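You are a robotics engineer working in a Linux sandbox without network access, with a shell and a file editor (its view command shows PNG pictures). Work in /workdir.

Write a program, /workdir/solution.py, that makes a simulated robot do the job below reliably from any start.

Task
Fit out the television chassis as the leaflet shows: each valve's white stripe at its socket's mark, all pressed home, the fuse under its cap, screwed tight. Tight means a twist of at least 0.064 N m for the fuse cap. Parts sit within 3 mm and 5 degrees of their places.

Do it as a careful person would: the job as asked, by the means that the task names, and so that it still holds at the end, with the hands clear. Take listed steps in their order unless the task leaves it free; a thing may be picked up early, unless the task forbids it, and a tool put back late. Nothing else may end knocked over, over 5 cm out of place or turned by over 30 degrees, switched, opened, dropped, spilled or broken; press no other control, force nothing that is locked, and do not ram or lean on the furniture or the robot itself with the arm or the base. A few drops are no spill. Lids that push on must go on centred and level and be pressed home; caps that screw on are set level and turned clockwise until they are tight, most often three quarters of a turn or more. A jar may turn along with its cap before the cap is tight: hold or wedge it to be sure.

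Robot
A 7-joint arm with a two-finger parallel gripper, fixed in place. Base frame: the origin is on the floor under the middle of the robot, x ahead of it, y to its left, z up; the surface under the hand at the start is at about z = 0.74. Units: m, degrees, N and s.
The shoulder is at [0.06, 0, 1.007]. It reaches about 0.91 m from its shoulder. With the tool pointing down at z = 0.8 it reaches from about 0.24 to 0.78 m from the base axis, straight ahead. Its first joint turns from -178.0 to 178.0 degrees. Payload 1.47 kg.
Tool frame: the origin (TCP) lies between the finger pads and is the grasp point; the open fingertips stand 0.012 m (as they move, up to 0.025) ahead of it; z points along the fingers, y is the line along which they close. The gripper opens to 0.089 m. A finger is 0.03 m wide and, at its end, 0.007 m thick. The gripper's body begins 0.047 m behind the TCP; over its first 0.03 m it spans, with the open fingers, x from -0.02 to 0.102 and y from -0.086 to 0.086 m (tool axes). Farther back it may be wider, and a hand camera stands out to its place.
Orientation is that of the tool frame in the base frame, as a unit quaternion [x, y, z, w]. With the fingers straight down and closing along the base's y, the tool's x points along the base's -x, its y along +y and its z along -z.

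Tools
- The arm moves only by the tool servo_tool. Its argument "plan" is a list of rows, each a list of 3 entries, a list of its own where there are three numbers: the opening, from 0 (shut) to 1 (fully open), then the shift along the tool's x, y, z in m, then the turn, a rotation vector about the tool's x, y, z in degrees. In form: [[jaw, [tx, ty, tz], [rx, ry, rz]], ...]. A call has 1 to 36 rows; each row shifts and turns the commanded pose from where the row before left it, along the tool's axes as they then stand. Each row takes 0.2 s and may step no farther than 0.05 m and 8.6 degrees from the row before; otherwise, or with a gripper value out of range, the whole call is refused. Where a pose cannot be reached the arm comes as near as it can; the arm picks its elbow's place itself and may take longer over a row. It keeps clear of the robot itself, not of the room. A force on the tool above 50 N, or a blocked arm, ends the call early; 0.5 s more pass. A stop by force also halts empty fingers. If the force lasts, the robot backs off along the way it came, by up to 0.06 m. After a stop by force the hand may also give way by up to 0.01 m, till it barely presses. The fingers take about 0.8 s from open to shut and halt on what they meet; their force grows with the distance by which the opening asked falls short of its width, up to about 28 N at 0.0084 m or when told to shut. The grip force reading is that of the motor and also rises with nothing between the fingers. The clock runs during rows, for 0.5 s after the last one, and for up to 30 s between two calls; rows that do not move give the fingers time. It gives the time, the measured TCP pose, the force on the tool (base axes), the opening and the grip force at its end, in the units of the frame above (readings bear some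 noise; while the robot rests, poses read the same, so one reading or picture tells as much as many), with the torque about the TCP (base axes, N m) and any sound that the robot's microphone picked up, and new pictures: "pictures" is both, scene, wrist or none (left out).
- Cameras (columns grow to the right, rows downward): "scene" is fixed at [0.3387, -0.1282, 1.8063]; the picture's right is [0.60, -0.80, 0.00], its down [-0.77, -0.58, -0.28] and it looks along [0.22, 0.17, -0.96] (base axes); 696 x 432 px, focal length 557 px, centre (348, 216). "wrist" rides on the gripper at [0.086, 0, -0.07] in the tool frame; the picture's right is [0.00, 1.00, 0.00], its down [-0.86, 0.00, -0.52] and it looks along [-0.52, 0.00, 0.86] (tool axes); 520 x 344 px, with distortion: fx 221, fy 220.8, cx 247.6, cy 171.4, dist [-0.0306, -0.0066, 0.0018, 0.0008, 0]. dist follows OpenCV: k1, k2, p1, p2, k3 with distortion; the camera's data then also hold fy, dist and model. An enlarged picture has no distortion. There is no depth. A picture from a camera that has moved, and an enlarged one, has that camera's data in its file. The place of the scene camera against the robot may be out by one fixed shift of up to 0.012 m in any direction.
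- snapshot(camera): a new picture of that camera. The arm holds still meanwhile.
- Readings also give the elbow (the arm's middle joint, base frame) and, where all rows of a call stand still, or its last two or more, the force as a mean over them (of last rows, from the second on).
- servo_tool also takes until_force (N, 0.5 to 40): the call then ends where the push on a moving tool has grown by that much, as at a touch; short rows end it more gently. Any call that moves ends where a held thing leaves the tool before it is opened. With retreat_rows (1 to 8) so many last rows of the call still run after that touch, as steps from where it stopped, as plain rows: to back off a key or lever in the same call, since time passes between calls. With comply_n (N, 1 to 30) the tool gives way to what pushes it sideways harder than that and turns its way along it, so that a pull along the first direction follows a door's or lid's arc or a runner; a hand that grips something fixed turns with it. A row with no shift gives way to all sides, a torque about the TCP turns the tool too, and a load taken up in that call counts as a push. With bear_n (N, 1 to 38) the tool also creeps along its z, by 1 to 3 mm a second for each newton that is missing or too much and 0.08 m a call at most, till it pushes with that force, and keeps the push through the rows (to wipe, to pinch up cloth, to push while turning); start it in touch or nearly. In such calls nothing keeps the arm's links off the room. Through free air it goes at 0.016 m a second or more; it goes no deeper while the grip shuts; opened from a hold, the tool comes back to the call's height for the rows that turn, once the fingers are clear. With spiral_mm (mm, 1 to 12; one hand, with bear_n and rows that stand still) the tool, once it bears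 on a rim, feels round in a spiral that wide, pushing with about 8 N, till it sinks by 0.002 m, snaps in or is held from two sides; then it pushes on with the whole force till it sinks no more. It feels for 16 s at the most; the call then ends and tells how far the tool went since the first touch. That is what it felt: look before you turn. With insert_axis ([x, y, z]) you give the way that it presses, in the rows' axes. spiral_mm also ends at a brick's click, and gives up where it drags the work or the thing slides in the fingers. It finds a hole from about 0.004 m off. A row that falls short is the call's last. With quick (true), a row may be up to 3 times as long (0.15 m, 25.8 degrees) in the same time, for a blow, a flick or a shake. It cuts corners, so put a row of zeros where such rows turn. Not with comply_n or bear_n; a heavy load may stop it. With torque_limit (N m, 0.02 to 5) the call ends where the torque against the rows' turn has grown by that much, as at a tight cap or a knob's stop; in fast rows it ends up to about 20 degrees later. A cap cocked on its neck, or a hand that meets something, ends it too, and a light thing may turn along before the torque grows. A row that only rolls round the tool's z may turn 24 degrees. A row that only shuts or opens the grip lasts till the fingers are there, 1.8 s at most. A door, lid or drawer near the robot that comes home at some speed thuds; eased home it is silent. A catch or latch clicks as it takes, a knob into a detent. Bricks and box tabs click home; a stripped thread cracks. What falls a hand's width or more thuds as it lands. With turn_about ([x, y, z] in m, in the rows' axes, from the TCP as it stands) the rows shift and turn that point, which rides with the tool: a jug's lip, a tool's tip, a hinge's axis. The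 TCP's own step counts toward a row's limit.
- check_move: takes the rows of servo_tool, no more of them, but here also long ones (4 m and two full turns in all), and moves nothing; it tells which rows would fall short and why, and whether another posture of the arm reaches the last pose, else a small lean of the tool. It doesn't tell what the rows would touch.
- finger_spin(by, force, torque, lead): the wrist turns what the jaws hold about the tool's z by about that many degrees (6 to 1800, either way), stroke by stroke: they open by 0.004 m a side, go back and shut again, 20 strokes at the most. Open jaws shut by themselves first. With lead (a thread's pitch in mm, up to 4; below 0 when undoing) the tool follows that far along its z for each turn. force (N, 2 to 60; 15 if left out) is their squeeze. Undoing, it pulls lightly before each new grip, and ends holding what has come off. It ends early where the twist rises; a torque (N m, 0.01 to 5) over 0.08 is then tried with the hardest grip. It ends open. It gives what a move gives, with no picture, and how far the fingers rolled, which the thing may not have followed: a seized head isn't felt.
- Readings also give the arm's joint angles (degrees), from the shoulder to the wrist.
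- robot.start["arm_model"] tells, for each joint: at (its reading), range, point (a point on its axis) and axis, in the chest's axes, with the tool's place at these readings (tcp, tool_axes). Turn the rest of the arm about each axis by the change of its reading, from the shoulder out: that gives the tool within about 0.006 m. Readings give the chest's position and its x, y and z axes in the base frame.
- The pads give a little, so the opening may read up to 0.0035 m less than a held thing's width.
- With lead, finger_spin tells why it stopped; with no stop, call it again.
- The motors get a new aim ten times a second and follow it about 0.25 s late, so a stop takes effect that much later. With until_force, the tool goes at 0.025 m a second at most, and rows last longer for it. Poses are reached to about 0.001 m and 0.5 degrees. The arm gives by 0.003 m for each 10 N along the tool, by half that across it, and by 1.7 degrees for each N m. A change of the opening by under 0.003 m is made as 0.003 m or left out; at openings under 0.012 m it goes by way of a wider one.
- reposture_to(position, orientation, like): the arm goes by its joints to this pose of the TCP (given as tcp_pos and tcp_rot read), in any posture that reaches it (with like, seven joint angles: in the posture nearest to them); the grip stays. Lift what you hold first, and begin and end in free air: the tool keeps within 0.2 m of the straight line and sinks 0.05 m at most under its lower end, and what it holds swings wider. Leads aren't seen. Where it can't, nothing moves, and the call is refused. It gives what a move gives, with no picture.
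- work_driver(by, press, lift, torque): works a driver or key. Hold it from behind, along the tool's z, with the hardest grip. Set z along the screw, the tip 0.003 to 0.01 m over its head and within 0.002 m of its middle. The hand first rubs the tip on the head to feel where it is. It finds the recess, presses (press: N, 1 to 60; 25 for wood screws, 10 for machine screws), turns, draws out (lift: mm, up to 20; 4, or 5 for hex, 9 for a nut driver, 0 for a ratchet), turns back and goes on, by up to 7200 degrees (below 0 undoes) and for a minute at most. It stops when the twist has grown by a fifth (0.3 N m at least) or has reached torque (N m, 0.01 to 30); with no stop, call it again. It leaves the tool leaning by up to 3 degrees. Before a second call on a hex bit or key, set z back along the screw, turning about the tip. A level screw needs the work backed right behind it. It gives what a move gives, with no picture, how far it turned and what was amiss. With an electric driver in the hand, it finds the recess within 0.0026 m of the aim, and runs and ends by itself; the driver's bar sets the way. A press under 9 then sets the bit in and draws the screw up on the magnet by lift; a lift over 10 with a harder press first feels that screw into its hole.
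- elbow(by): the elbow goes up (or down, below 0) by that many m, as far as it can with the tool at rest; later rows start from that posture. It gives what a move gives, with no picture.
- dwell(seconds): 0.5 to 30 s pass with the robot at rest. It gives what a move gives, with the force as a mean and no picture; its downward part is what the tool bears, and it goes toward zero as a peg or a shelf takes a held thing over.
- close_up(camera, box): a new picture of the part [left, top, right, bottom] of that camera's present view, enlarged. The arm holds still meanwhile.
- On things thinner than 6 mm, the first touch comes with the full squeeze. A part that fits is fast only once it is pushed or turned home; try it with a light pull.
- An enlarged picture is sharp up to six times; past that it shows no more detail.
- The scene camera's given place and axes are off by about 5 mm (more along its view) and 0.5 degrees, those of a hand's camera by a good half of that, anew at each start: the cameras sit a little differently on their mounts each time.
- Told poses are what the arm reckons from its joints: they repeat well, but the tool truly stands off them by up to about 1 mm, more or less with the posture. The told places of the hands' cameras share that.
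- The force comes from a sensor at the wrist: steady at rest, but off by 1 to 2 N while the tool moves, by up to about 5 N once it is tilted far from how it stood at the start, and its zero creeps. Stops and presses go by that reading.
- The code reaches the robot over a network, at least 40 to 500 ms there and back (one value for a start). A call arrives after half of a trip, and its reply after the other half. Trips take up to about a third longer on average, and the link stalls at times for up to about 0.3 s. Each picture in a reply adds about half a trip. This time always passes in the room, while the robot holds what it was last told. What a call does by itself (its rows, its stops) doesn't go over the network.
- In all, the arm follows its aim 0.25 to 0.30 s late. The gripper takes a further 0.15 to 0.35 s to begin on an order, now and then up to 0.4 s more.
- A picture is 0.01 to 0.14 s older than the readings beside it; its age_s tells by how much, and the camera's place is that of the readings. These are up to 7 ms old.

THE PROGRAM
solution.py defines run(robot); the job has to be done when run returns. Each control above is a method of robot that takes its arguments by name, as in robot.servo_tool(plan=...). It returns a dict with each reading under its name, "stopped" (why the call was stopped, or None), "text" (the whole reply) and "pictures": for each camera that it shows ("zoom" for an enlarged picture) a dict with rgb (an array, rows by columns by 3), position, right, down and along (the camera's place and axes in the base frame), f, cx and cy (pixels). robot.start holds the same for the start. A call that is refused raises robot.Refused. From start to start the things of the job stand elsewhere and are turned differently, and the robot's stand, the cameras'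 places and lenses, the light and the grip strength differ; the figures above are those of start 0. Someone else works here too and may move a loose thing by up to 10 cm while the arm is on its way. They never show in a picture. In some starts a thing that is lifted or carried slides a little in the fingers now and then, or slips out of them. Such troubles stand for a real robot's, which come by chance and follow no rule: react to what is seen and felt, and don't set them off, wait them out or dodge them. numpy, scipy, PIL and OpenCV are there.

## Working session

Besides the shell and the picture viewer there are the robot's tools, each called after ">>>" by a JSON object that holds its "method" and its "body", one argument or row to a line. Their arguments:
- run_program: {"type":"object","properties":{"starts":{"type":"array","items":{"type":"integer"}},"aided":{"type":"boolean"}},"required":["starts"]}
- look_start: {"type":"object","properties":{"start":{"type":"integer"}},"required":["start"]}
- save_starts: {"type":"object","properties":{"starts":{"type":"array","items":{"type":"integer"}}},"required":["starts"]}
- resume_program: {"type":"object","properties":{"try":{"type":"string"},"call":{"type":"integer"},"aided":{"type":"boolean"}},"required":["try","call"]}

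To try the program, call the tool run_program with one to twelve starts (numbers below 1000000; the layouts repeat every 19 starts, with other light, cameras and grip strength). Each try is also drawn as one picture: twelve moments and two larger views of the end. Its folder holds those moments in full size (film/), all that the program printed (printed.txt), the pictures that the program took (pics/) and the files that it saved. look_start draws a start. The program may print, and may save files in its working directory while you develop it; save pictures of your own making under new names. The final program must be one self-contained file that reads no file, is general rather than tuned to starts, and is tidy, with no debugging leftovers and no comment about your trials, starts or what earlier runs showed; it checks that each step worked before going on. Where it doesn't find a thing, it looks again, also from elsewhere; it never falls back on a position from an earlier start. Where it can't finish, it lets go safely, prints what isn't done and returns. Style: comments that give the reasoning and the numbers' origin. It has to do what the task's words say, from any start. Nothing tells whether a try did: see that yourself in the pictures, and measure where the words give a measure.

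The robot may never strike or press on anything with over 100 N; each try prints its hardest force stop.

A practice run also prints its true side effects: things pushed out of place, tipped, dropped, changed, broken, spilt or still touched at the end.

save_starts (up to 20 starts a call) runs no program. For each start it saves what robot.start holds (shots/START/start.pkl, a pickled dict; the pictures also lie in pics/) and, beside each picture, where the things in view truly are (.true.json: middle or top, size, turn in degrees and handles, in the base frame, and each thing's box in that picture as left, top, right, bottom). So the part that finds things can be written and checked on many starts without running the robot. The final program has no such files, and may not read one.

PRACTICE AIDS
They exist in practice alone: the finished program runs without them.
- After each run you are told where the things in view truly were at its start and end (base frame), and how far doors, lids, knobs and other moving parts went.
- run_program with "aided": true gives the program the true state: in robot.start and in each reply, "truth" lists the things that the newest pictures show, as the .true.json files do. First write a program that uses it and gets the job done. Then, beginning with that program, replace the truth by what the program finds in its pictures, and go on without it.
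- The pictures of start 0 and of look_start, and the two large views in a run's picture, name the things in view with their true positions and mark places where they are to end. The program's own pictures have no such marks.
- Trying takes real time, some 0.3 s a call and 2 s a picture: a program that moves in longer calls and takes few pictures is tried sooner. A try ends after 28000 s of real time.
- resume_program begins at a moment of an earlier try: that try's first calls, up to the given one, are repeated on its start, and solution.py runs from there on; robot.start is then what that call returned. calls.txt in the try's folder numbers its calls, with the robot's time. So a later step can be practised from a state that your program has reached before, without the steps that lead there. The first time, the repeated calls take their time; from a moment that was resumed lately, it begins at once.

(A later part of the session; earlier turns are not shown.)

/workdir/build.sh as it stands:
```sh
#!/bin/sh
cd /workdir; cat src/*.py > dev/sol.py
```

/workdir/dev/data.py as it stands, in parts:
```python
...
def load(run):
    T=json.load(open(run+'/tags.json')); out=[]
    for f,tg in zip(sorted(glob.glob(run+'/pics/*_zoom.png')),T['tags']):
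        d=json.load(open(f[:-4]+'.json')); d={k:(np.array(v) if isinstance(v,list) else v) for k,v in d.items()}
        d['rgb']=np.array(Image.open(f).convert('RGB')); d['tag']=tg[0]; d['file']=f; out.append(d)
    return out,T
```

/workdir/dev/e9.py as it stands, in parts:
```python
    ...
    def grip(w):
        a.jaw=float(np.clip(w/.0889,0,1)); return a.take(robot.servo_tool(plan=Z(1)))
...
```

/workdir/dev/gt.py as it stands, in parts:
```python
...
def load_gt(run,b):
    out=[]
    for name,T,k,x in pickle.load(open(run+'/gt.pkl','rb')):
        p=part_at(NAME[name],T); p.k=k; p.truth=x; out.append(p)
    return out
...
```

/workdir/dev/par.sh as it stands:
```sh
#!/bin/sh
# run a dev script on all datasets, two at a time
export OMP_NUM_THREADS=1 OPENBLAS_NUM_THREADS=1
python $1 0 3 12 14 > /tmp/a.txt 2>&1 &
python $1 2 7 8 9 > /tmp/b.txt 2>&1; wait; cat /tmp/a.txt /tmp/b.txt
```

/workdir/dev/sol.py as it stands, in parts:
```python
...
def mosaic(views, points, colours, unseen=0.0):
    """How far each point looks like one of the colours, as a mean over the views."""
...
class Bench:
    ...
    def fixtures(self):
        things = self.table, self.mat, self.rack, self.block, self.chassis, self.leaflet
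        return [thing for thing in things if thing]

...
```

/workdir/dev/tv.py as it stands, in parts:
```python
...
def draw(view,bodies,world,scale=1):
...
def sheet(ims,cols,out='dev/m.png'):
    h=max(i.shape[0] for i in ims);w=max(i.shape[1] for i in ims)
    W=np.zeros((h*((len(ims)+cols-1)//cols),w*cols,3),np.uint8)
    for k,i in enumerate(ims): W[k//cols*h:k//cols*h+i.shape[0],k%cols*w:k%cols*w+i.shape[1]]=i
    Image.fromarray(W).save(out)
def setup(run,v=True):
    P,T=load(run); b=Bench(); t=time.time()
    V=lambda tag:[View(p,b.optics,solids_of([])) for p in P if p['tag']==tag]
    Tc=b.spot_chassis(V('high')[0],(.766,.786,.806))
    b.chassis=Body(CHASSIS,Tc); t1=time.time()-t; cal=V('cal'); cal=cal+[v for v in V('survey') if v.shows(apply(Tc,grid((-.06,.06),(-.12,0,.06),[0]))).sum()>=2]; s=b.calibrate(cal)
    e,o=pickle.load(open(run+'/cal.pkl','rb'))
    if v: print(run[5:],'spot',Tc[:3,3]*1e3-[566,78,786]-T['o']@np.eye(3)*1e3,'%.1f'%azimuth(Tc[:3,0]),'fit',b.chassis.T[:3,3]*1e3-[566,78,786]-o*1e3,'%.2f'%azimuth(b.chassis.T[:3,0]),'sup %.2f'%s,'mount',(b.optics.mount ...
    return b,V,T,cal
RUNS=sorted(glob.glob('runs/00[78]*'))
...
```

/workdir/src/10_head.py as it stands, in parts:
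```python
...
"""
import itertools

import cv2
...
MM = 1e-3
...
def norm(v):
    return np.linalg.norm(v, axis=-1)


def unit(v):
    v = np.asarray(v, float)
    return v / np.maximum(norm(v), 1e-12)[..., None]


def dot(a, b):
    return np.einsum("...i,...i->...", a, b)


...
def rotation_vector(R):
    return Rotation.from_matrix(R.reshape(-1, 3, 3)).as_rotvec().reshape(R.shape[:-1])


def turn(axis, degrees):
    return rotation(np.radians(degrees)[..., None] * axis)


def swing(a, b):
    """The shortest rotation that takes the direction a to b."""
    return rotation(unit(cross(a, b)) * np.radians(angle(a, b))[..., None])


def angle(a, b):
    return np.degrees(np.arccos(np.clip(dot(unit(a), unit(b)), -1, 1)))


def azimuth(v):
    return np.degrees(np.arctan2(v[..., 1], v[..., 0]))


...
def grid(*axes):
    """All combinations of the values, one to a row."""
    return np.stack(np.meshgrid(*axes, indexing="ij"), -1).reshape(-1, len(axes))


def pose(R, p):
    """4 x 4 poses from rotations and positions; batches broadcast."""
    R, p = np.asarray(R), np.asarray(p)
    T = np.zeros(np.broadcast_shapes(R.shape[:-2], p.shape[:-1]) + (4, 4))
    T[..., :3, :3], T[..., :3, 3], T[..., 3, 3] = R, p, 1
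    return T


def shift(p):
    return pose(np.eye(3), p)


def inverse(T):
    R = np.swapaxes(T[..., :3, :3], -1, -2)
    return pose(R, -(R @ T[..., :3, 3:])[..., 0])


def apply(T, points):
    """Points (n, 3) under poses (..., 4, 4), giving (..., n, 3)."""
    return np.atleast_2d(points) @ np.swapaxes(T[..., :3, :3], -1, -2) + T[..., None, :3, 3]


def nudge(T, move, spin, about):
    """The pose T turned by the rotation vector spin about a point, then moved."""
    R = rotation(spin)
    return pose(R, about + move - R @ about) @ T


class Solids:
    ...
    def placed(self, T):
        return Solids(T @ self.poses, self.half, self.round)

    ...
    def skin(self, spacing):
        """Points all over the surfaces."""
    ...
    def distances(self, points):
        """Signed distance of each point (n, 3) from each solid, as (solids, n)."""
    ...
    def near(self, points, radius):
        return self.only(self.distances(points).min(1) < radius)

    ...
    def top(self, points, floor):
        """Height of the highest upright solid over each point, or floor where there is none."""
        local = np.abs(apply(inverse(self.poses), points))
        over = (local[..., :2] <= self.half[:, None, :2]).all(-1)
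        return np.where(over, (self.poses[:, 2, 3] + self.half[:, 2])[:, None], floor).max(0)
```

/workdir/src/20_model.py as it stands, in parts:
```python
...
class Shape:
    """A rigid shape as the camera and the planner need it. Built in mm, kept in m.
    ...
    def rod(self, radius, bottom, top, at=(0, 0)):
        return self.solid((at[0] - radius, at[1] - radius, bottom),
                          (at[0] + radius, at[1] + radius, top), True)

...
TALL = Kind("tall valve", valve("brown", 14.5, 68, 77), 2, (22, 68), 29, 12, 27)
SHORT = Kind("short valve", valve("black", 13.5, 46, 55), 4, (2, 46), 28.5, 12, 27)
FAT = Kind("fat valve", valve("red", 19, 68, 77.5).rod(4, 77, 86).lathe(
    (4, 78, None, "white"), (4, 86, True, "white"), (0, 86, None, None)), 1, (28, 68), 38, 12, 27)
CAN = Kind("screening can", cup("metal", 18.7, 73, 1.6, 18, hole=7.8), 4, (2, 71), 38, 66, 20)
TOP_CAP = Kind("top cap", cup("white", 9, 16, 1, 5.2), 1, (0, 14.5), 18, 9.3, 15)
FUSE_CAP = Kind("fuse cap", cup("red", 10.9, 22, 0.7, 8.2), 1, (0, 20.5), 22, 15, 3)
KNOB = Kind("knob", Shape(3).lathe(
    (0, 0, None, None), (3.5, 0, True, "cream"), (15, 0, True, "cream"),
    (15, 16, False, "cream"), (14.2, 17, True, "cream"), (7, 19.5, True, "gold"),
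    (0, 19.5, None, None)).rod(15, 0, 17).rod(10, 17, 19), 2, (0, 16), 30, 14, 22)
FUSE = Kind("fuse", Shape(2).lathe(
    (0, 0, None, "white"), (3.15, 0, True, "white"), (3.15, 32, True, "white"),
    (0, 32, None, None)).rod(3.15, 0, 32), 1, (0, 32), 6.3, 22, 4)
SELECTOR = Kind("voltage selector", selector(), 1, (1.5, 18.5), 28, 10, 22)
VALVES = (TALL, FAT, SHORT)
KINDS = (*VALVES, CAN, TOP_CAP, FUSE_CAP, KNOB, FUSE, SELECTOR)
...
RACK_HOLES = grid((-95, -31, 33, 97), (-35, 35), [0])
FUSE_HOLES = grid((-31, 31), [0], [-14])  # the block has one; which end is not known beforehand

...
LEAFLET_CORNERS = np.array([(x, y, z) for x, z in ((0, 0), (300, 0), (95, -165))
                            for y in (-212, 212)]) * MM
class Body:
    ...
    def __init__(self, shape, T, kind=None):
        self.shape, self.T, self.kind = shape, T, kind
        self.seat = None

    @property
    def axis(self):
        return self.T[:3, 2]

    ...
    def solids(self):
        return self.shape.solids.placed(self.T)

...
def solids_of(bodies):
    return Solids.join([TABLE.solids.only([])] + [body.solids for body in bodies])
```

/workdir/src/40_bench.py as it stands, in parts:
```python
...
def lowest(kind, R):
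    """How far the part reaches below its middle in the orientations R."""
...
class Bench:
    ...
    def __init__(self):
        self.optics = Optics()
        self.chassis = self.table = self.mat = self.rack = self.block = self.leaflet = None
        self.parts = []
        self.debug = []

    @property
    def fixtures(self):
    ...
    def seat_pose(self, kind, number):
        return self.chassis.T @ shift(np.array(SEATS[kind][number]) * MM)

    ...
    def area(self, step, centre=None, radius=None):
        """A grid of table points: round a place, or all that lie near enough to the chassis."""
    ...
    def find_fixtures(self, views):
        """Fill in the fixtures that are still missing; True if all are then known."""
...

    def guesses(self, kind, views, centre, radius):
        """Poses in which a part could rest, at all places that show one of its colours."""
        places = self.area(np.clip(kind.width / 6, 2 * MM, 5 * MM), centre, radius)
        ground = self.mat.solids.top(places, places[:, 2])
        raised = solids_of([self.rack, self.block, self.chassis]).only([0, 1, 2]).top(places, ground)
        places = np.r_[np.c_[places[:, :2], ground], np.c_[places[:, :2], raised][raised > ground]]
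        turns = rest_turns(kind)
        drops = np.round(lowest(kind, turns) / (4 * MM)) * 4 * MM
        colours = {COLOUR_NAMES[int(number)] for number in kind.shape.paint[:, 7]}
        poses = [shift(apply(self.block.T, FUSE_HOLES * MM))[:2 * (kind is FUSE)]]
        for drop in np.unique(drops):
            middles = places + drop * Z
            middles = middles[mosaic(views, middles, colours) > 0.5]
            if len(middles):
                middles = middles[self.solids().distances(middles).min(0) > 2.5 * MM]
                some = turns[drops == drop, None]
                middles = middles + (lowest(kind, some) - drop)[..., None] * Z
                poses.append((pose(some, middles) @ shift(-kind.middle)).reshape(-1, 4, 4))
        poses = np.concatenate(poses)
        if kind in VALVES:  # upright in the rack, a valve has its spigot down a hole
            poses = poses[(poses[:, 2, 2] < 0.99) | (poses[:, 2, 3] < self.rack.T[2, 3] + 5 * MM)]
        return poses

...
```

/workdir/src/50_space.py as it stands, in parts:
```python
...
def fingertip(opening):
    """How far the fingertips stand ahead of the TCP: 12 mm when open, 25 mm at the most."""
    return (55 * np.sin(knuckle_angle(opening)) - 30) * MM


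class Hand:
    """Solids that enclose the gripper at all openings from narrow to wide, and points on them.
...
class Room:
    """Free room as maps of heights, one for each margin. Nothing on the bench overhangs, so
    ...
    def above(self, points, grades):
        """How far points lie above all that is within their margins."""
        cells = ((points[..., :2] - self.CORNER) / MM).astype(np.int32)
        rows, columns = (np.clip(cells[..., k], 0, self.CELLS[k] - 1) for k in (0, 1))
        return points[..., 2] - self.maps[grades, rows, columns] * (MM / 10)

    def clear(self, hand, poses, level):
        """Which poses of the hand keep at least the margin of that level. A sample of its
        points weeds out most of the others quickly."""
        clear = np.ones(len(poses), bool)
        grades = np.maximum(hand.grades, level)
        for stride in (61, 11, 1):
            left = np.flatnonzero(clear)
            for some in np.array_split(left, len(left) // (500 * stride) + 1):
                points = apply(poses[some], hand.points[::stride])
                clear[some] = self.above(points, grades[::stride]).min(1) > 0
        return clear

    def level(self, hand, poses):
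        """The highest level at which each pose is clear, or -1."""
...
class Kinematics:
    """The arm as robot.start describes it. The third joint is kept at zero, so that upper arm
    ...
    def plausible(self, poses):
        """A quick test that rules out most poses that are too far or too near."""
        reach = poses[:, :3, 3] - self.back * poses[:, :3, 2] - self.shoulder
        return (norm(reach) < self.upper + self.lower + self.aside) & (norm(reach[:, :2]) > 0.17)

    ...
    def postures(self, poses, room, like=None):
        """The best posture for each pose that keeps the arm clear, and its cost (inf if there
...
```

```bash
cd /workdir; cat > src/60_plan.py <<'E'
# ---------------------------------------------------------------------------------------------
# Planning: how to hold a part, where to put it, and from where to look
# ---------------------------------------------------------------------------------------------

PLAY = 8 * MM  # the least by which the fingers open wider than a part
LEVEL_COSTS = np.array([0.9, 0.35, 0.1, 0, np.inf])  # tight to airy; level -1 is the last


@functools.cache
def grips(kind):
    """Tool poses in a part's frame whose pads close on its axis, with their costs and the angle
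    between tool and axis. A grip costs by how little of the part lies well inside the pads."""
    step, pitch_step = (2.5 * MM, 7.5) if kind.size < 0.025 else (5 * MM, 15)
    tip = fingertip(kind.width)
    pitch, x, z = grid(np.arange(-180, 180, pitch_step), np.arange(-0.02, 0.021, step),
                       np.arange(kind.span[0] - 0.02, kind.span[1] + 0.02, step)).T
    poses = pose(turn(Y, pitch + 180), np.c_[x, 0 * x, z]) @ shift(-tip * Z)
    line = np.arange(*kind.span, MM)[:, None] * Z
    across, _, along = np.moveaxis(apply(inverse(poses), line), -1, 0)
    depth = np.minimum(16 * MM - np.abs(across), np.minimum(tip - along, along - tip + 0.032))
    holds = np.clip((depth / MM - 1.5) / 5, 0, 1)
    held = holds.sum(1) + 1e-9
    lever = np.abs(holds @ line[:, 2] / held - kind.middle[2])
    off_centre = np.abs(dot(holds, across)) / held
    across, _, along = np.moveaxis(apply(inverse(poses), kind.shape.solids.skin(0.01)), -1, 0)
    fits = (along > np.where(np.abs(across) < 0.02, tip - 0.048, -0.042)).all(1)  # links, palm
    keep = fits & (held > 3)
    costs = 6 / np.minimum(held, 24) + 12 * lever + 20 * off_centre
    return poses[keep], costs[keep], np.abs(pitch[keep])


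def spins(kind, R=np.eye(3)):
    """Turns about a part's axis that leave its shape alike; the first makes its y level."""
    if kind is SELECTOR:
        return pose(turn(Z, np.array([0.0, 180])), np.zeros(3))
    first = azimuth(R[2]) if abs(R[2, 2]) < 0.999 else 0
    return pose(turn(Z, first + np.arange(0, 360, 15)), np.zeros(3))


def slant_cost(poses):
    """The tool should point down and close level; it may not point up or roll beyond 35 degrees."""
    tilt, roll = angle(poses[..., :3, 2], -Z), np.abs(angle(poses[..., :3, 1], Z) - 90)
    return np.where((tilt < 93) & (roll < 35), (tilt / 85) ** 2 + (roll / 28) ** 2, np.inf)


def way_in(poses):
    """The steepest direction in the plane of the pads: open fingers pass a part along it."""
    return unit(Z - poses[..., 2, 1, None] * poses[..., :3, 1])


class Move:
    """A part taken with a grip (the tool's pose in its frame) to a target (its pose there).
    ground is the body that it is put on, seat its number there if that is its home."""

    def __init__(self, part, ground, seat=None):
        self.part, self.ground, self.seat = part, ground, seat
        self.cost = np.inf
        self.grip = self.target = self.pick_joints = self.place_joints = None


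class Planner:
    def __init__(self, bench, kinematics):
        self.bench, self.kinematics = bench, kinematics

    def room(self, *without):
        """The room round all bodies but these. It ends behind the leaflet and 0.34 m beside
        the mat, where the walls are. Until the bench is known, it is taken as full."""
        bench, shoulder = self.bench, self.kinematics.shoulder
        stand = Shape().rod(120, -300, 70).solids.placed(shift(shoulder))
        outlines = [*stand.outlines()]
        if bench.leaflet and bench.mat and bench.parts:
            outlines += [*bench.solids(bench.table, bench.leaflet, *without).outlines()]
            corners = apply(bench.leaflet.T, LEAFLET_CORNERS)
            outlines += [*np.linspace(corners[[0, 1, 4, 5]], corners[[2, 3, 2, 3]], 60)]
            floor, back, middle = bench.table.T[2, 3], corners[:, 0].max() + 0.02, bench.mat.middle
        elif bench.chassis:
            middle = bench.chassis.middle
            floor, back = middle[2] + 0.1, middle[0] + 0.27
        else:
            floor, back, middle = 0.92, 0.85, np.zeros(3)
        return Room(outlines, floor, grid((-0.1, back), middle[1] + np.array([-0.7, 0.7]), [0]))

    def posture_costs(self, poses, room, like=None):
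        """Postures and their costs for poses from which the arm can also rise by 5 cm."""
        joints, costs = self.kinematics.postures(poses, room, like)
        good = np.isfinite(costs)
        raised, extra = self.kinematics.postures(shift(0.05 * Z) @ poses[good], room, joints[good])
        swing_ = np.abs(raised - joints[good]).max(1)
        costs[good] += np.where(np.isfinite(extra) & (swing_ < 40), (swing_ / 40) ** 2, np.inf)
        return joints, costs

    def margin_costs(self, poses, room, hand):
        """What the nearness of things costs at these poses and on the way in."""
        levels = room.level(hand, poses)
        for back in (0.015, 0.04):
            rolled = (levels >= 0) & (np.abs(poses[:, 2, 1]) > 0.05)
            before = shift(back * way_in(poses[rolled])) @ poses[rolled]
            levels[rolled] = np.minimum(levels[rolled], room.level(hand, before))
        return LEVEL_COSTS[levels]

    def rate(self, poses, costs, room, hand, limit, first_only=False, like=None):
        """Add to the costs of tool poses those of posture and margins; inf where the sum is
        not under the limit. With first_only, just the cheapest is sure to be worked out."""
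        shape = costs.shape
        poses, costs = poses.reshape(-1, 4, 4), costs.ravel()
        left = np.flatnonzero((costs < limit) & self.kinematics.plausible(poses))
        left = left[room.clear(hand, poses[left], Room.TIGHT, strides=(61, 11))]
        joints, totals = np.zeros((len(poses), 7)), np.full(len(poses), np.inf)
        joints[left], extra = self.posture_costs(poses[left], room, like)
        costs = costs[left] + extra
        for some in np.array_split(np.argsort(costs), len(costs) // 150 + 1):
            some = some[costs[some] < (min(limit, totals.min()) if first_only else limit)]
            if not len(some):
                break
            totals[left[some]] = costs[some] + self.margin_costs(poses[left[some]], room, hand)
        return joints.reshape(shape + (7,)), totals.reshape(shape)

    def best_move(self, move, targets, prices, room, limit, pitches=(0, 180), keyed=False):
        """Fill in the cheapest way under the limit to bring the part to one of the targets, each
        of which has its price. Unless it is keyed, a part may arrive turned about its axis."""
        part, kind = move.part, move.part.kind
        table, costs, pitch = grips(kind)
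        allowed = (pitches[0] <= pitch) & (pitch <= pitches[1])
        table, costs = table[allowed], costs[allowed] + np.min(prices, initial=np.inf)
        if not len(targets):
            return move
        hand = Hand(kind.width, kind.width + PLAY)
        turned = spins(kind, part.T[:3, :3])[:, None] @ table
        arriving = turned if keyed else spins(kind)[:, None] @ table
        slants = slant_cost(part.T @ turned)
        bounds = costs + slants.min(0) + slant_cost(targets[0] @ arriving).min(0)
        order = np.argsort(bounds)[:np.isfinite(bounds).sum()]
        for some in np.array_split(order, len(order) // 60 + 1):
            limit = min(limit, move.cost)
            if not len(some) or bounds[some[0]] >= limit:
                break
            pick_joints, picks = self.rate(part.T @ turned[:, some], costs[some] + slants[:, some],
                                           room, hand, limit)
            places = targets[:, None, None] @ arriving[:, some]
            so_far = (picks if keyed else picks.min(0)) + (prices - prices.min())[:, None, None]
            place_joints, totals = self.rate(places, so_far + slant_cost(places), room, hand,
                                             limit, first_only=True)
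            if totals.min() < limit:
                k, s, j = np.unravel_index(totals.argmin(), totals.shape)
                spin = s if keyed else picks[:, j].argmin()
                move.cost, move.grip = totals.min(), turned[spin, some[j]]
                move.target = places[k, s, j] @ inverse(move.grip)
                move.pick_joints, move.place_joints = pick_joints[spin, j], place_joints[k, s, j]
        return move

    def open_spots(self, part, count):
        """The best few free places on the bare table or mat, and their prices: they should be
        well away from other things and at an easy reach of about 0.42 m."""
        bench = self.bench
        places = bench.bare[norm(bench.bare - part.middle) > 0.04]
        gaps = bench.solids(bench.table, bench.mat, part).distances(places + 0.015 * Z).min(0)
        reach = norm((places - self.kinematics.shoulder)[:, :2])
        prices = (12 * np.maximum(0.11 - gaps, 0) + 4 * np.abs(reach - 0.42)
                  + 0.5 * norm(places - part.middle))
        best = np.argsort(prices)[:count]
        best = best[gaps[best] > part.kind.size + 0.01]
        return places[best], prices[best]

    def raised_spots(self, part, ground, spots):
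        """Those of a fixture's spots (in its frame, mm) that no other part is near."""
        places = apply(ground.T, np.array(spots) * MM)
        others = solids_of(other for other in self.bench.parts if other is not part)
        gaps = others.distances(places + 0.015 * Z).min(0, initial=1)
        return places[gaps > part.kind.width / 2 + 0.006]

    def aims(self, part, seats):
        """Where a part might go next: ground, seat, targets, prices and the grip's angles.

        Best is straight home in a grip from above. Next is standing it up for such a grip,
        then home in a slanted grip, and last laying it down in the open. A valve goes home only
        from standing, where its stripe can be measured.
        """
        bench, kind = self.bench, part.kind
        if kind in VALVES:
            seats = seats if part.stripe_known else []
        for seat in seats:
            home = bench.seat_pose(kind, seat)[None]
            yield bench.chassis, seat, home, np.zeros(1), (0, 1 if kind in VALVES else 16)
            if kind not in VALVES and kind is not CAN:
                yield bench.chassis, seat, home, np.full(1, 1.0), (16, 93)
        spots = [(bench.table, *self.open_spots(part, 8))]
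        if kind in VALVES:
            holes = self.raised_spots(part, bench.rack, RACK_HOLES)
            yield bench.rack, None, shift(holes), np.full(len(holes), 1.5), (0, 93)
        elif kind.size < 0.025:  # on a ledge, a small part can be held with the tool lower down
            for ground, ledges in ((bench.rack, RACK_LEDGES), (bench.chassis, CHASSIS_LEDGES)):
                places = self.raised_spots(part, ground, ledges)
                spots.append((ground, places, np.full(len(places), 1.0)))
        for ground, places, prices in spots:
            if kind in (CAN, TOP_CAP, FUSE_CAP, KNOB):
                yield ground, None, shift(places), prices + 1.5, (0, 93)
            turns = turn(Z, np.arange(0, 360, 45.0))[:, None] @ turn(Y, 90)
            middles = places[:4] + lowest(kind, turns[0, 0]) * Z
            targets = (pose(turns, middles) @ shift(-kind.middle)).reshape(-1, 4, 4)
            yield ground, None, targets, np.tile(prices[:4], len(turns)) + 5, (0, 180)

    def next_move(self, part, seats):
        """The best next move for a part that is to go to one of these seats, or None."""
        room, best = self.room(part), Move(part, None)
        for ground, seat, targets, prices, pitches in self.aims(part, seats):
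            move = self.best_move(Move(part, ground, seat), targets, prices, room, best.cost,
                                  pitches, keyed=seat is not None and part.kind in VALVES)
            best = min(best, move, key=lambda move: move.cost)
        return best if best.ground else None
E
python - <<'E'
s=open('/workdir/src/50_space.py').read()
s=s.replace('''    def clear(self, hand, poses, level):''','''    def clear(self, hand, poses, level, strides=(61, 11, 1)):''').replace("for stride in (61, 11, 1):","for stride in strides:")
open('/workdir/src/50_space.py','w').write(s)
s=open('/workdir/src/10_head.py').read()
s=s.replace("import itertools\n","import functools\nimport itertools\n")
open('/workdir/src/10_head.py','w').write(s)
s=open('/workdir/src/20_model.py').read()
s=s.replace('''FUSE_HOLES =''','''RACK_LEDGES = grid((-63, 1, 65), (-45, 45), [0])  # free flat places near an edge
CHASSIS_LEDGES = [(-76, -100, 0), (-76, -20, 0), (-76, 10, 0), (-76, 97, 0), (-35, -150, 0)]
FUSE_HOLES =''')
s=s.replace('''        self.seat = None
''','''        self.seat, self.stripe_known = None, False
''')
open('/workdir/src/20_model.py','w').write(s)
s=open('/workdir/src/40_bench.py').read()
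s=s.replace('''        self.parts = []
        self.debug = []
''','''        self.parts = []
        self.debug = []
        self.bare = np.zeros((0, 3))
''')
s=s.replace('''    def guesses(self, kind''','''    def find_bare_ground(self, views):
        """Places round which, for 4 cm, the views show nothing but level table or mat."""
        places = self.area(0.03)
        patches = (places[:, None] + grid(*[np.linspace(-0.04, 0.04, 5)] * 2, [0])).reshape(-1, 3)
        patches[:, 2] = self.mat.solids.top(patches, patches[:, 2])
        bare = mosaic(views, patches, ["table", "mat"]).reshape(len(places), -1).min(1) > 0.4
        heights = patches[:, 2].reshape(len(places), -1)
        places[:, 2] = heights[:, 0]
        self.bare = places[bare & (np.ptp(heights, axis=1) < MM)]

    def guesses(self, kind''')
open('/workdir/src/40_bench.py','w').write(s)
E
./build.sh; cat > dev/t21.py <<'E'
from gt import *
def kin(n):
    s=pickle.load(open(f'shots/{n}/start.pkl','rb'))
    return Kinematics(s,pose(Rotation.from_quat(s['tcp_rot']).as_matrix(),s['tcp_pos']))
def world(run):
    b,V,T,cal=setup(run,False); S=V('survey'); b.find_fixtures(S); b.find_bare_ground(S); b.parts=load_gt(run,b)
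    for p in b.parts:
        if abs(p.axis[2])>.995: p.T=nudge(p.T,0,rotation_vector(swing(p.axis,np.sign(p.axis[2])*Z)),p.middle)
    return b
def show(b,m,t):
    p=m.part; a=p.T@m.grip; c=m.target@m.grip; G={id(b.table):'table',id(b.rack):'rack',id(b.chassis):'chassis'}
    print('  %-16s (%d,%d|%3d) -> %-7s %-4s t%3d (%d,%d) cost %.2f pitch %3d tilt %2d/%2d roll %2d'%(p.kind.name,*p.middle[:2]*1e3,angle(p.axis,Z),G[id(m.ground)],m.seat,angle(m.target[:3,2],Z),*m.target[:2,3]*1e3,m.cost,angle(m.grip[:3,2],-Z),angle(a[:3,2],-Z),angle(c[:3,2],-Z),abs(90-angle(a[:3,1],Z))),m.pick_joints[3:].astype(int),m.place_joints[3:].astype(int),'%.1fs'%t)
def simulate(b,P,v=1):
    def step(p,seats):
        p.stripe_known=p.axis[2]>.999; t=time.time(); m=P.next_move(p,seats)
        if m is None: print('  NONE',p.kind.name,p.middle*1e3,angle(p.axis,Z),p.axis,'%.1f'%(time.time()-t)); return False
        if v or m.cost>4.5 or time.time()-t>4: show(b,m,time.time()-t)
        p.T=m.target; p.seat=m.seat; return True
    for p in [p for p in b.parts if p.kind is CAN]:
        for i in range(3):
            if p.axis[2]>.999 or not step(p,[]): break
    for kind in (TALL,FAT,TOP_CAP,SHORT,CAN,SELECTOR,FUSE,FUSE_CAP,KNOB):
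        for seat,p in enumerate(sorted([p for p in b.parts if p.kind is kind],key=lambda p:-p.axis[2])):
            for i in range(4):
                if p.seat is not None or not step(p,[seat]): break
if __name__=='__main__':
  for run in ([r for r in RUNS if r.split('start')[1] in sys.argv[1:]] or RUNS):
    b=world(run); P=Planner(b,kin(run.split('start')[1])); print(run,len(b.bare),[len(grips(k)[0]) for k in KINDS]); simulate(b,P,'v' in sys.argv)
E
python dev/t21.py 0 v
```

```text
runs/007_start0 404 [901, 722, 1017, 1216, 5433, 6634, 5676, 8411, 5824]
  screening can    (705,112| 91) -> table   None t 89 (292,383) cost 5.79 pitch  90 tilt  1/ 0 roll  0 [78  0 53 24] [140   0  29  15] 0.2s
  screening can    (266,358| 89) -> table   None t  0 (266,418) cost 4.04 pitch  75 tilt 14/75 roll  0 [ 152  -26    7 -142] [ 58 -38 117 149] 0.2s
  screening can    (706,-56| 90) -> table   None t  0 (356,-301) cost 3.65 pitch  75 tilt 15/75 roll  0 [ 99  10  27 153] [  79   37  108 -155] 0.2s
  screening can    (534,-203| 91) -> table   None t  0 (266,-391) cost 3.64 pitch  75 tilt 16/75 roll  0 [123 -29  30 -91] [ 56 -32 121 153] 0.2s
  screening can    (638,-215| 91) -> table   None t  0 (356,268) cost 6.42 pitch  75 tilt 16/75 roll  0 [115  19  22 133] [ 63 -22 125 161] 0.3s
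  tall valve       (623,380|  0) -> chassis 0    t  0 (632,-66) cost 0.49 pitch   0 tilt  0/ 0 roll  0 [64  0 63 21] [99  0 53 -6] 0.2s
  tall valve       (574,257| 25) -> rack    None t  0 (688,380) cost 2.50 pitch  14 tilt 11/14 roll  6 [110  15  38  80] [73  0 42  1] 0.2s
  tall valve       (688,380|  0) -> rack    None t  0 (688,380) cost 2.05 pitch  14 tilt 14/14 roll  0 [69  0 43 -2] [69  0 43  1] 0.2s
  tall valve       (688,380|  0) -> rack    None t  0 (688,380) cost 2.05 pitch  14 tilt 14/14 roll  0 [69  0 43  1] [69  0 43  1] 0.2s
  tall valve       (688,380|  0) -> rack    None t  0 (688,380) cost 2.05 pitch  14 tilt 14/14 roll  0 [69  0 43  1] [69  0 43  1] 0.2s
  fat valve        (668,468| 92) -> table   None t 89 (360,-155) cost 7.06 pitch  89 tilt 15/ 0 roll 14 [ 39 -12  58 -52] [148   0  26  15] 0.2s
  fat valve        (386,-181| 89) -> rack    None t  0 (560,380) cost 3.08 pitch  59 tilt 30/59 roll  0 [115   6  68   7] [130  15 -49  -3] 0.1s
  fat valve        (560,380|  0) -> chassis 0    t  0 (632,85) cost 0.58 pitch   0 tilt  0/ 0 roll  0 [ 85   0  56 -12] [98  0 54  8] 0.1s
  top cap          (741,-185| 85) -> chassis 0    t  0 (632,85) cost 4.70 pitch  89 tilt  4/89 roll  0 [56  0 58 -6] [ 53 -69 118 128] 0.7s
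  short valve      (624,310|  0) -> chassis 0    t  0 (564,-66) cost 0.55 pitch   0 tilt  0/ 0 roll  0 [80  0 55 22] [117   0  45 -22] 0.2s
  short valve      (495,310|  0) -> chassis 1    t  0 (564,0) cost 0.47 pitch   0 tilt  0/ 0 roll  0 [112   0  42 -38] [118   0  44 -75] 0.2s
  short valve      (393,407| 88) -> rack    None t  0 (495,310) cost 3.95 pitch  45 tilt 43/45 roll  0 [127 -80 -37  24] [ 65 -27  95 -34] 0.2s
  short valve      (495,310|  0) -> chassis 2    t  0 (564,67) cost 0.57 pitch   0 tilt  0/ 0 roll  0 [112   0  43  85] [117   0  45 -37] 0.2s
  short valve      (573,433| 92) -> rack    None t  0 (496,380) cost 3.68 pitch  59 tilt 35/59 roll 14 [ 57 -35  74 -88] [139  -7 -58   0] 0.1s
  short valve      (496,380|  0) -> chassis 3    t  0 (564,135) cost 0.55 pitch   0 tilt  0/ 0 roll  0 [101   0  46  -7] [114   0  46   0] 0.2s
  screening can    (266,-391|  0) -> chassis 0    t  0 (564,-66) cost 0.88 pitch   0 tilt  0/ 0 roll  0 [134   0  34   3] [117   0  46  -7] 0.3s
  screening can    (266,418|  0) -> chassis 1    t  0 (564,0) cost 0.87 pitch   0 tilt  0/ 0 roll  0 [128   0  36   0] [118   0  46   0] 0.3s
  screening can    (356,-301|  0) -> chassis 2    t  0 (564,67) cost 0.88 pitch   0 tilt  0/ 0 roll  0 [138   0  33   6] [117   0  46   7] 0.3s
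  screening can    (356,268|  0) -> chassis 3    t  0 (564,135) cost 0.88 pitch   0 tilt  0/ 0 roll  0 [143   0  32  -4] [114   0  47  15] 0.3s
  NONE voltage selector [ 724.55 -303.91  751.62] 88.51629200914932 [ 1.   -0.04  0.03] 0.8
  fuse             (686,-260|  0) -> chassis 0    t  0 (511,210) cost 3.24 pitch   7 tilt  7/ 7 roll  0 [78 -1 46  7] [127   1  32  -6] 1.0s
  fuse cap         (480,-246|  0) -> chassis 0    t  0 (511,210) cost 1.52 pitch   0 tilt  0/ 0 roll  0 [124   0  35   6] [120   0  43  -5] 0.9s
  knob             (593,-153|  0) -> chassis 0    t  0 (500,-59) cost 1.45 pitch   0 tilt  0/ 0 roll  0 [107   0  40  10] [133   0  37   7] 0.4s
  knob             (537,-286|  0) -> chassis 1    t  0 (500,15) cost 1.45 pitch   0 tilt  0/ 0 roll  0 [107   0  41  -3] [134   0  37   2] 0.5s
```

```bash
cd /workdir; cat > dev/t22.py <<'E'
from t21 import *
ims=[]
for run in RUNS:
    b,V,T,cal=setup(run,False); S=V('survey'); b.find_fixtures(S); b.parts=load_gt(run,b)
    p=[p for p in b.parts if p.kind is SELECTOR][0]; print(run,p.middle*1e3,p.T[:3,:3].T.round(2).tolist())
    for v in V('part%d'%p.k)[:2]: ims.append(draw(v,[p],b.fixtures[:5]+b.parts)[:, 70:450])
sheet(ims,4)
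E
python dev/t22.py
```

```text
runs/007_start0 [ 724.55 -303.91  751.62] [[0.04, 0.31, -0.95], [0.03, 0.95, 0.31], [1.0, -0.04, 0.03]]
runs/007_start3 [ 725.74 -277.95  755.94] [[-0.01, 0.0, -1.0], [0.11, -0.99, -0.0], [-0.99, -0.11, 0.01]]
runs/008_start12 [ 461.54 -149.51  757.03] [[0.01, -0.0, -1.0], [0.47, -0.88, 0.0], [-0.88, -0.47, -0.01]]
runs/008_start14 [ 620.77 -246.8   755.87] [[-0.03, 0.07, -1.0], [-0.88, -0.47, -0.0], [-0.47, 0.88, 0.08]]
runs/008_start2 [ 564.71 -382.97  756.4 ] [[-0.03, 0.01, -1.0], [-0.96, 0.27, 0.03], [0.27, 0.96, -0.0]]
runs/008_start7 [ 580.98 -257.49  754.65] [[-0.02, -0.02, -1.0], [0.25, -0.97, 0.01], [-0.97, -0.25, 0.02]]
runs/008_start8 [ 686.48 -409.31  747.51] [[0.01, 0.0, -1.0], [-0.96, 0.27, -0.01], [0.27, 0.96, 0.0]]
runs/008_start9 [ 630.66 -212.88  756.84] [[0.04, 0.01, -1.0], [0.95, 0.32, 0.04], [0.32, -0.95, 0.01]]
```

View /workdir/dev/m.png

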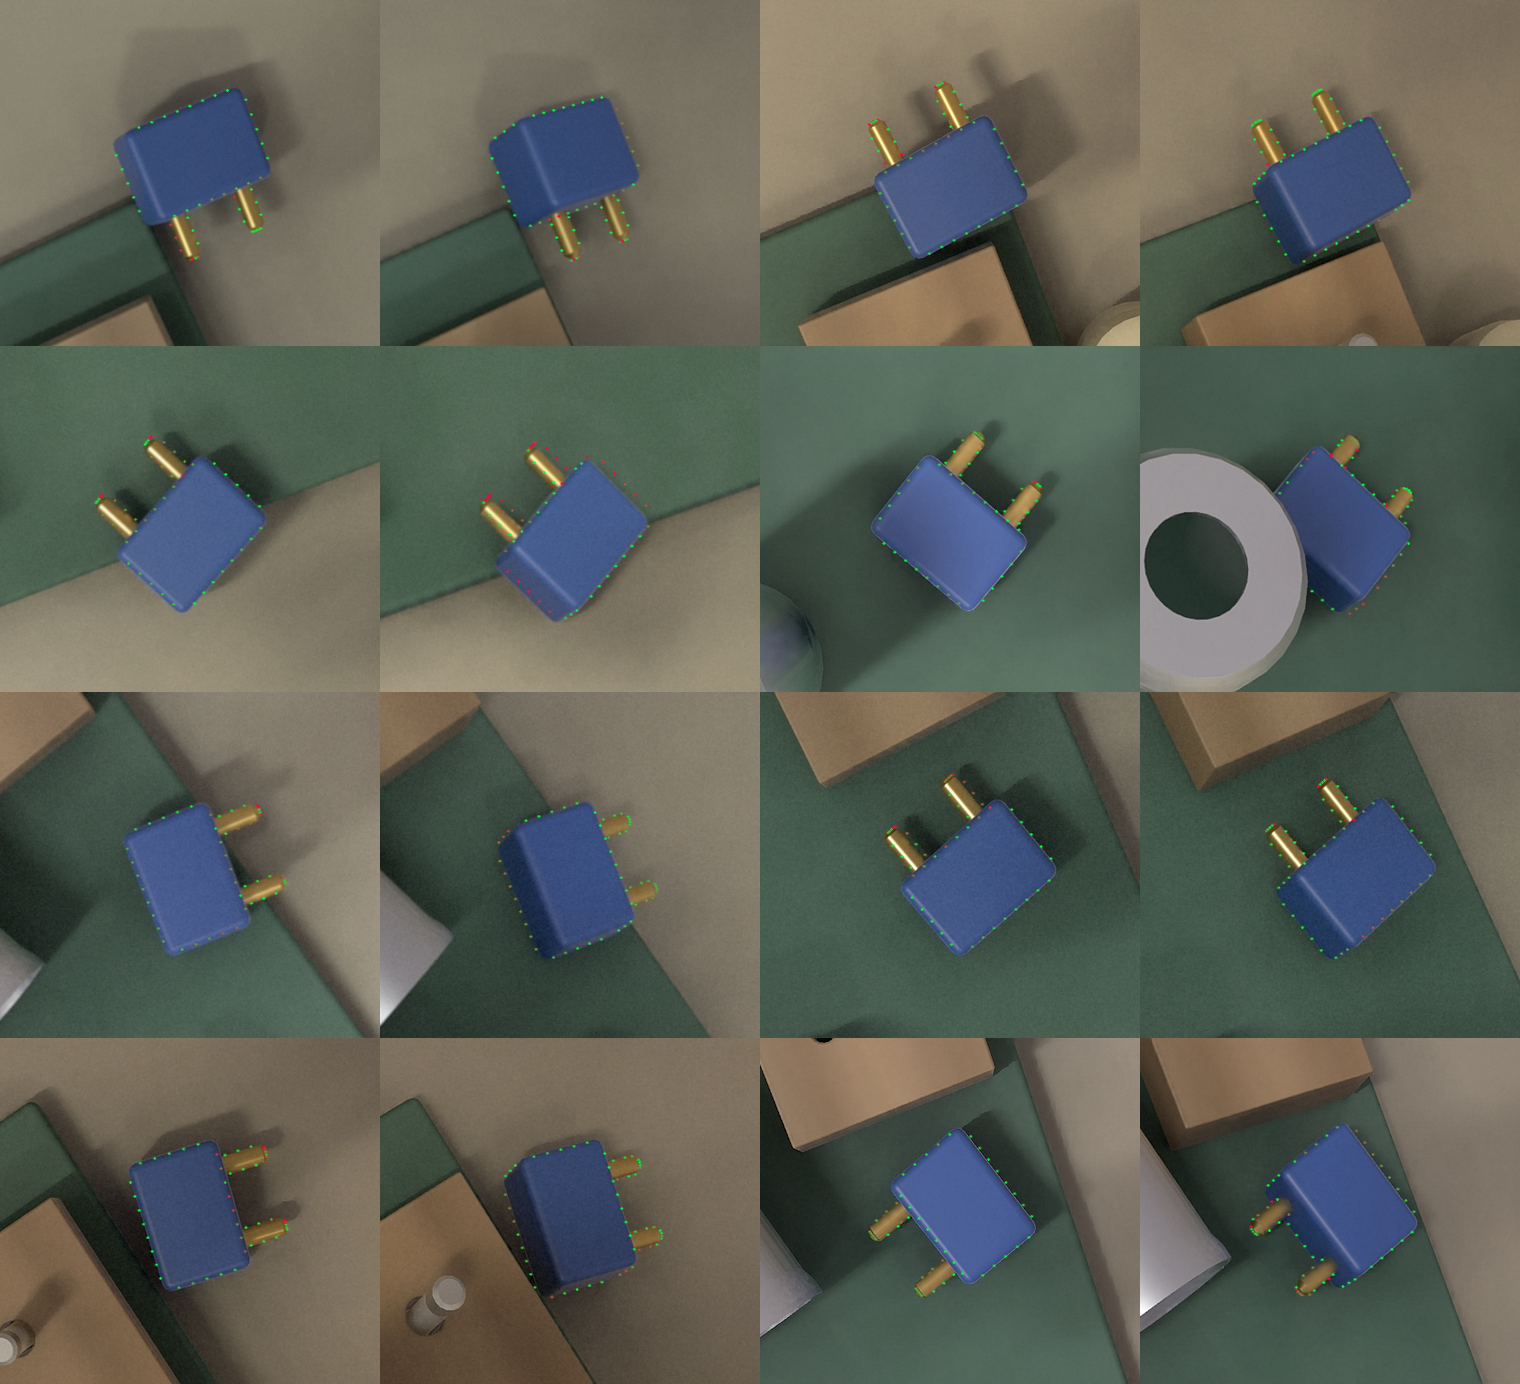

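```bash
cd /workdir; python - <<'E'
s=open('/workdir/src/60_plan.py').read()
a=s.index('    def open_spots'); 
s=s[:a]+'''    def open_spots(self, part, count):
        """The best few free places on the bare table or mat, and their prices: they should be
        well away from other things and at an easy reach of about 0.42 m."""
        bench = self.bench
        places = bench.bare[norm(bench.bare - part.middle) > 0.04]
        gaps = bench.solids(bench.table, bench.mat, part).distances(places + 0.015 * Z).min(0)
        prices = (12 * np.maximum(0.11 - gaps, 0) + 4 * np.abs(self.reach(places) - 0.42)
                  + 0.5 * norm(places - part.middle))
        best = np.argsort(prices)[:count]
        best = best[gaps[best] > part.kind.size + 0.01]
        return places[best], prices[best]

    def raised_spots(self, part, ground, spots):
        """Those of a fixture's spots (in its frame, mm) that are free and within the reach of a
        tool that points straight down, and their prices."""
        places = apply(ground.T, np.array(spots) * MM)
        gaps = solids_of(self.bench.parts).distances(places + 0.015 * Z).min(0)
        good = (gaps > part.kind.width / 2 + 0.006) & (self.reach(places) < 0.7)
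        return places[good], self.reach(places[good]) + 8 * np.maximum(0.06 - gaps[good], 0)

    def reach(self, places):
        return norm((places - self.kinematics.shoulder)[..., :2])

    def aims(self, part, seats):
        """Where a part might go next: ground, seat, targets, prices and the grip's angles.

        Best is straight home in a grip from above. Next come standing it up for such a grip and
        home in a slanted grip; last is merely shifting it into the open. A valve goes home only
        from standing, where its stripe can be measured.
        """
        bench, kind = self.bench, part.kind
        for seat in seats if part.stripe_known or kind not in VALVES else ():
            home = bench.seat_pose(kind, seat)[None]
            yield bench.chassis, seat, home, np.zeros(1), (0, 1)
            yield bench.chassis, seat, home, np.ones(1), (2, 16 if kind.size > 0.025 else 93)
        standing = 5 if part.axis[2] > 0.999 else 1
        spots = [(bench.table, *self.open_spots(part, 8))]
        if kind in VALVES:
            holes, prices = self.raised_spots(part, bench.rack, RACK_HOLES)
            yield bench.rack, None, shift(holes), prices + standing, (0, 93)
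        elif kind.size < 0.025:  # on a ledge, a small part can be held with the tool lower down
            spots += [(bench.rack, *self.raised_spots(part, bench.rack, RACK_LEDGES)),
                      (bench.chassis, *self.raised_spots(part, bench.chassis, CHASSIS_LEDGES))]
        for ground, places, prices in spots:
            if kind in (CAN, TOP_CAP, FUSE_CAP, KNOB):
                yield ground, None, shift(places), prices + standing, (0, 93)
            turns = turn(Z, np.arange(0, 360, 45.0))[:, None] @ turn(Y, 90)
            middles = places[:4] + lowest(kind, turns[0, 0]) * Z
            targets = (pose(turns, middles) @ shift(-kind.middle)).reshape(-1, 4, 4)
            yield ground, None, targets, np.tile(prices[:4], len(turns)) + 6, (0, 180)

'''+s[s.index('    def next_move'):]
open('/workdir/src/60_plan.py','w').write(s)
s=open('/workdir/src/40_bench.py').read()
s=s.replace('''        places = self.area(0.03)
''','''        places = self.area(0.03)
        places = places[places[:, 0] > self.chassis.middle[0] - 0.25]  # not by the table's edge
''')
open('/workdir/src/40_bench.py','w').write(s)
E
./build.sh; cat > dev/t23.py <<'E'
from t21 import *
b=world(RUNS[0]); P=Planner(b,kin(0)); p=[p for p in b.parts if p.kind is SELECTOR][0]
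table,costs,pitch=grips(SELECTOR); room=P.room(p); hand=Hand(.028,.036)
picks=(p.T@spins(SELECTOR)[:,None]@table).reshape(-1,4,4); pitch=np.tile(pitch,2)
ok=np.isfinite(slant_cost(picks)); print(ok.sum()); cl=room.clear(hand,picks,0); print((ok&cl).sum(),np.unique(pitch[ok&cl],return_counts=True))
j,c=P.kinematics.postures(picks,room); print((ok&np.isfinite(c)).sum(),np.unique(pitch[ok&np.isfinite(c)]))
j,c=P.posture_costs(picks,room); print((ok&np.isfinite(c)).sum(),np.unique(pitch[ok&np.isfinite(c)]))
print(b.block.T[:3,3],b.mat.T[:3,3],b.table.T[2,3])
E
python dev/t23.py; dev/par.sh dev/t21.py
```

```text
6084
8 (array([90.]), array([8]))
2222 [ 97.5 105.  112.5 120.  127.5 135.  142.5 150.  157.5 165.  172.5]
2216 [ 97.5 105.  112.5 120.  127.5 135.  142.5 150.  157.5 165.  172.5]
[ 0.66 -0.26  0.76] [0.59 0.07 0.75] 0.7398216946049162
runs/007_start0 339 [901, 722, 1017, 1216, 5433, 6634, 5676, 8411, 5824]
  screening can    (705,112| 91) -> table   None t 89 (382,-327) cost 6.79 pitch  90 tilt  1/ 0 roll  0 [78  0 53 24] [138   0  29   0] 0.2s
  screening can    (638,-215| 91) -> table   None t  0 (446,-361) cost 6.22 pitch  75 tilt 16/75 roll  0 [115  19  22 133] [ 63 -51 109 140] 0.1s
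  fat valve        (668,468| 92) -> table   None t 89 (383,174) cost 8.02 pitch 105 tilt 19/14 roll 14 [ 61   5  39 112] [144  -5  44 -11] 0.2s
  top cap          (741,-185| 85) -> chassis 0    t  0 (632,85) cost 4.70 pitch  89 tilt  4/89 roll  0 [56  0 58 -6] [ 53 -69 118 128] 0.7s
  NONE voltage selector [ 724.55 -303.91  751.62] 88.51629200914932 [ 1.   -0.04  0.03] 0.7
runs/007_start3 293 [901, 722, 1017, 1216, 5433, 6634, 5676, 8411, 5824]
  NONE fat valve [747.06 405.34 760.02] 88.12099527965256 [0.04 1.   0.03] 0.2
  top cap          (762,-193|180) -> chassis None t 89 (484,64) cost 11.19 pitch 165 tilt 15/75 roll  0 [  67  -14   46 -124] [141 -89  74 164] 2.3s
  short valve      (473,465| 83) -> rack    None t  0 (495,310) cost 5.05 pitch  75 tilt 16/75 roll 14 [105 -19  25 163] [ 77 -56  98 144] 0.1s
  short valve      (527,435| 88) -> rack    None t  0 (495,380) cost 5.53 pitch  89 tilt 15/89 roll 14 [ 52 -10  77  54] [ 70 -72 105 140] 0.1s
  voltage selector (725,-277| 89) -> table   None t 89 (419,-207) cost 8.49 pitch  82 tilt  6/ 7 roll  0 [ 55   4  57 -31] [141  16  26 -91] 0.8s
  voltage selector (416,-211| 89) -> chassis 0    t  0 (500,135) cost 6.05 pitch  15 tilt 74/14 roll  0 [ 122   66   81 -163] [ 145  -15   17 -148] 0.2s
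runs/008_start12 337 [901, 722, 1017, 1216, 5433, 6634, 5676, 8411, 5824]
  screening can    (845,-295| 90) -> table   None t 89 (321,297) cost 10.25 pitch  89 tilt 30/ 0 roll 29 [42 10 34 73] [144   0  28  48] 0.3s
  voltage selector (461,-149| 90) -> chassis 0    t  0 (501,134) cost 5.72 pitch  22 tilt 67/22 roll  0 [ 145   96   65 -167] [ 148  -39    8 -127] 0.2s
runs/008_start14 374 [901, 722, 1017, 1216, 5433, 6634, 5676, 8411, 5824]
  NONE fat valve [852.82 377.54 758.32] 90.62338246083299 [-0.23  0.97 -0.01] 0.2
  short valve      (560,382| 88) -> table   None t 89 (385,158) cost 9.38 pitch  89 tilt 30/ 0 roll 29 [ 44 -19  91  53] [150   0  25  25] 0.3s
  short valve      (598,410| 89) -> rack    None t  0 (546,330) cost 4.56 pitch  89 tilt  0/89 roll  0 [61  0 60 48] [ 48 -70 113 132] 0.1s
  voltage selector (620,-246| 85) -> table   None t 89 (410,-235) cost 8.01 pitch  90 tilt  4/ 0 roll  0 [87  3 53 35] [140   0  27  11] 0.9s
  voltage selector (407,-231| 89) -> table   None t 89 (380,-265) cost 8.14 pitch  97 tilt  7/ 7 roll  0 [134   2  38   8] [135   1  38   4] 0.8s
  voltage selector (377,-261| 89) -> table   None t 89 (410,-235) cost 8.12 pitch  97 tilt  7/ 7 roll  0 [135   1  38   4] [134   2  38   8] 0.8s
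  voltage selector (407,-231| 89) -> table   None t 89 (380,-265) cost 8.14 pitch  97 tilt  7/ 7 roll  0 [134   2  38   8] [135   1  38   4] 0.8s
  fuse             (737,-309|  0) -> chassis 0    t  0 (562,160) cost 4.64 pitch   7 tilt  7/ 7 roll  0 [42  0 63 -6] [121   0  34   3] 1.1s
runs/008_start2 377 [901, 722, 1017, 1216, 5433, 6634, 5676, 8411, 5824]
  screening can    (602,-317| 90) -> table   None t 89 (360,-196) cost 7.54 pitch  89 tilt 15/ 0 roll 14 [100 -20  36 -23] [146   0  27  10] 0.3s
  NONE fat valve [756.88 229.04 758.63] 90.09002536017688 [-0.15 -0.99 -0.  ] 0.2
  short valve      (573,331| 89) -> rack    None t  0 (687,279) cost 5.45 pitch  89 tilt 15/89 roll 14 [ 71 -14  65  39] [ 64 -88  91 135] 0.1s
  voltage selector (564,-382| 90) -> table   None t 89 (359,-285) cost 7.51 pitch  90 tilt  1/ 0 roll  1 [82  0 53 69] [142   0  26   1] 0.5s
  voltage selector (356,-282| 89) -> table   None t 89 (329,-315) cost 7.43 pitch  90 tilt  0/ 0 roll  0 [142   0  26   1] [142   0  26  -4] 0.3s
  voltage selector (326,-312| 89) -> table   None t 89 (359,-285) cost 7.43 pitch  90 tilt  0/ 0 roll  0 [142   0  26  -4] [142   0  26   1] 0.4s
  voltage selector (356,-282| 89) -> table   None t 89 (329,-315) cost 7.43 pitch  90 tilt  0/ 0 roll  0 [142   0  26   1] [142   0  26  -4] 0.4s
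runs/008_start7 372 [901, 722, 1017, 1216, 5433, 6634, 5676, 8411, 5824]
  fat valve        (676,433| 88) -> table   None t 89 (352,474) cost 9.02 pitch 120 tilt 34/30 roll 14 [  51  -40   56 -116] [77  5 84  9] 0.2s
  top cap          (746,-232| 86) -> chassis None t 89 (498,-21) cost 8.75 pitch  97 tilt 10/ 7 roll  0 [ 60   7  50 142] [129   0  47  -2] 2.7s
  top cap          (490,-21| 89) -> chassis 0    t  0 (632,85) cost 6.61 pitch  82 tilt  7/82 roll  0 [145   0  24  -3] [ 142 -164   58   -6] 1.1s
  voltage selector (580,-257| 88) -> table   None t 89 (360,-305) cost 8.02 pitch  90 tilt  1/ 0 roll  0 [101  -1  44 -39] [139   0  27   0] 0.7s
  voltage selector (356,-301| 89) -> table   None t 89 (330,-335) cost 7.40 pitch  90 tilt  0/ 0 roll  0 [139   0  27   0] [139   0  27  -6] 0.4s
  voltage selector (326,-331| 89) -> table   None t 89 (360,-305) cost 7.39 pitch  90 tilt  0/ 0 roll  0 [139   0  27  -6] [139   0  27   0] 0.4s
  voltage selector (356,-301| 89) -> table   None t 89 (330,-335) cost 7.40 pitch  90 tilt  0/ 0 roll  0 [139   0  27   0] [139   0  27  -6] 0.4s
runs/008_start8 345 [901, 722, 1017, 1216, 5433, 6634, 5676, 8411, 5824]
  NONE screening can [ 628.75 -308.62  767.06] 90.4763031943941 [ 1.    0.09 -0.01] 0.4
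  tall valve       (649,349| 97) -> table   None t 89 (333,295) cost 8.58 pitch  89 tilt  7/ 0 roll  0 [ 57  -6  67 -54] [139   0  28   2] 0.3s
  NONE short valve [501.94 358.92 759.  ] 77.09178025022841 [ 0.25 -0.94  0.22] 0.3
  short valve      (549,363| 89) -> rack    None t  0 (496,210) cost 4.82 pitch  89 tilt  0/89 roll  0 [87  0 48 38] [126 -90  89 167] 0.1s
  short valve      (412,151| 94) -> rack    None t  0 (496,210) cost 4.94 pitch  89 tilt  4/89 roll  0 [ 154   -5   19 -149] [126 -90  89 167] 0.2s
  NONE voltage selector [ 686.48 -409.31  747.51] 89.80316026830928 [0.27 0.96 0.  ] 0.7
runs/008_start9 384 [901, 722, 1017, 1216, 5433, 6634, 5676, 8411, 5824]
  screening can    (761,-3| 90) -> table   None t 89 (380,201) cost 6.81 pitch  89 tilt  0/ 0 roll  0 [ 55   0  64 -18] [141   0  27 -11] 0.3s
  NONE tall valve [679.58 481.06 763.39] 90.43097260992896 [-1.    0.06 -0.01] 0.3
  NONE fat valve [767.63 481.44 766.62] 91.13531920326243 [-0.56  0.82 -0.02] 0.2
  NONE voltage selector [ 630.66 -212.88  756.84] 89.6097298873963 [ 0.32 -0.95  0.01] 1.0
```

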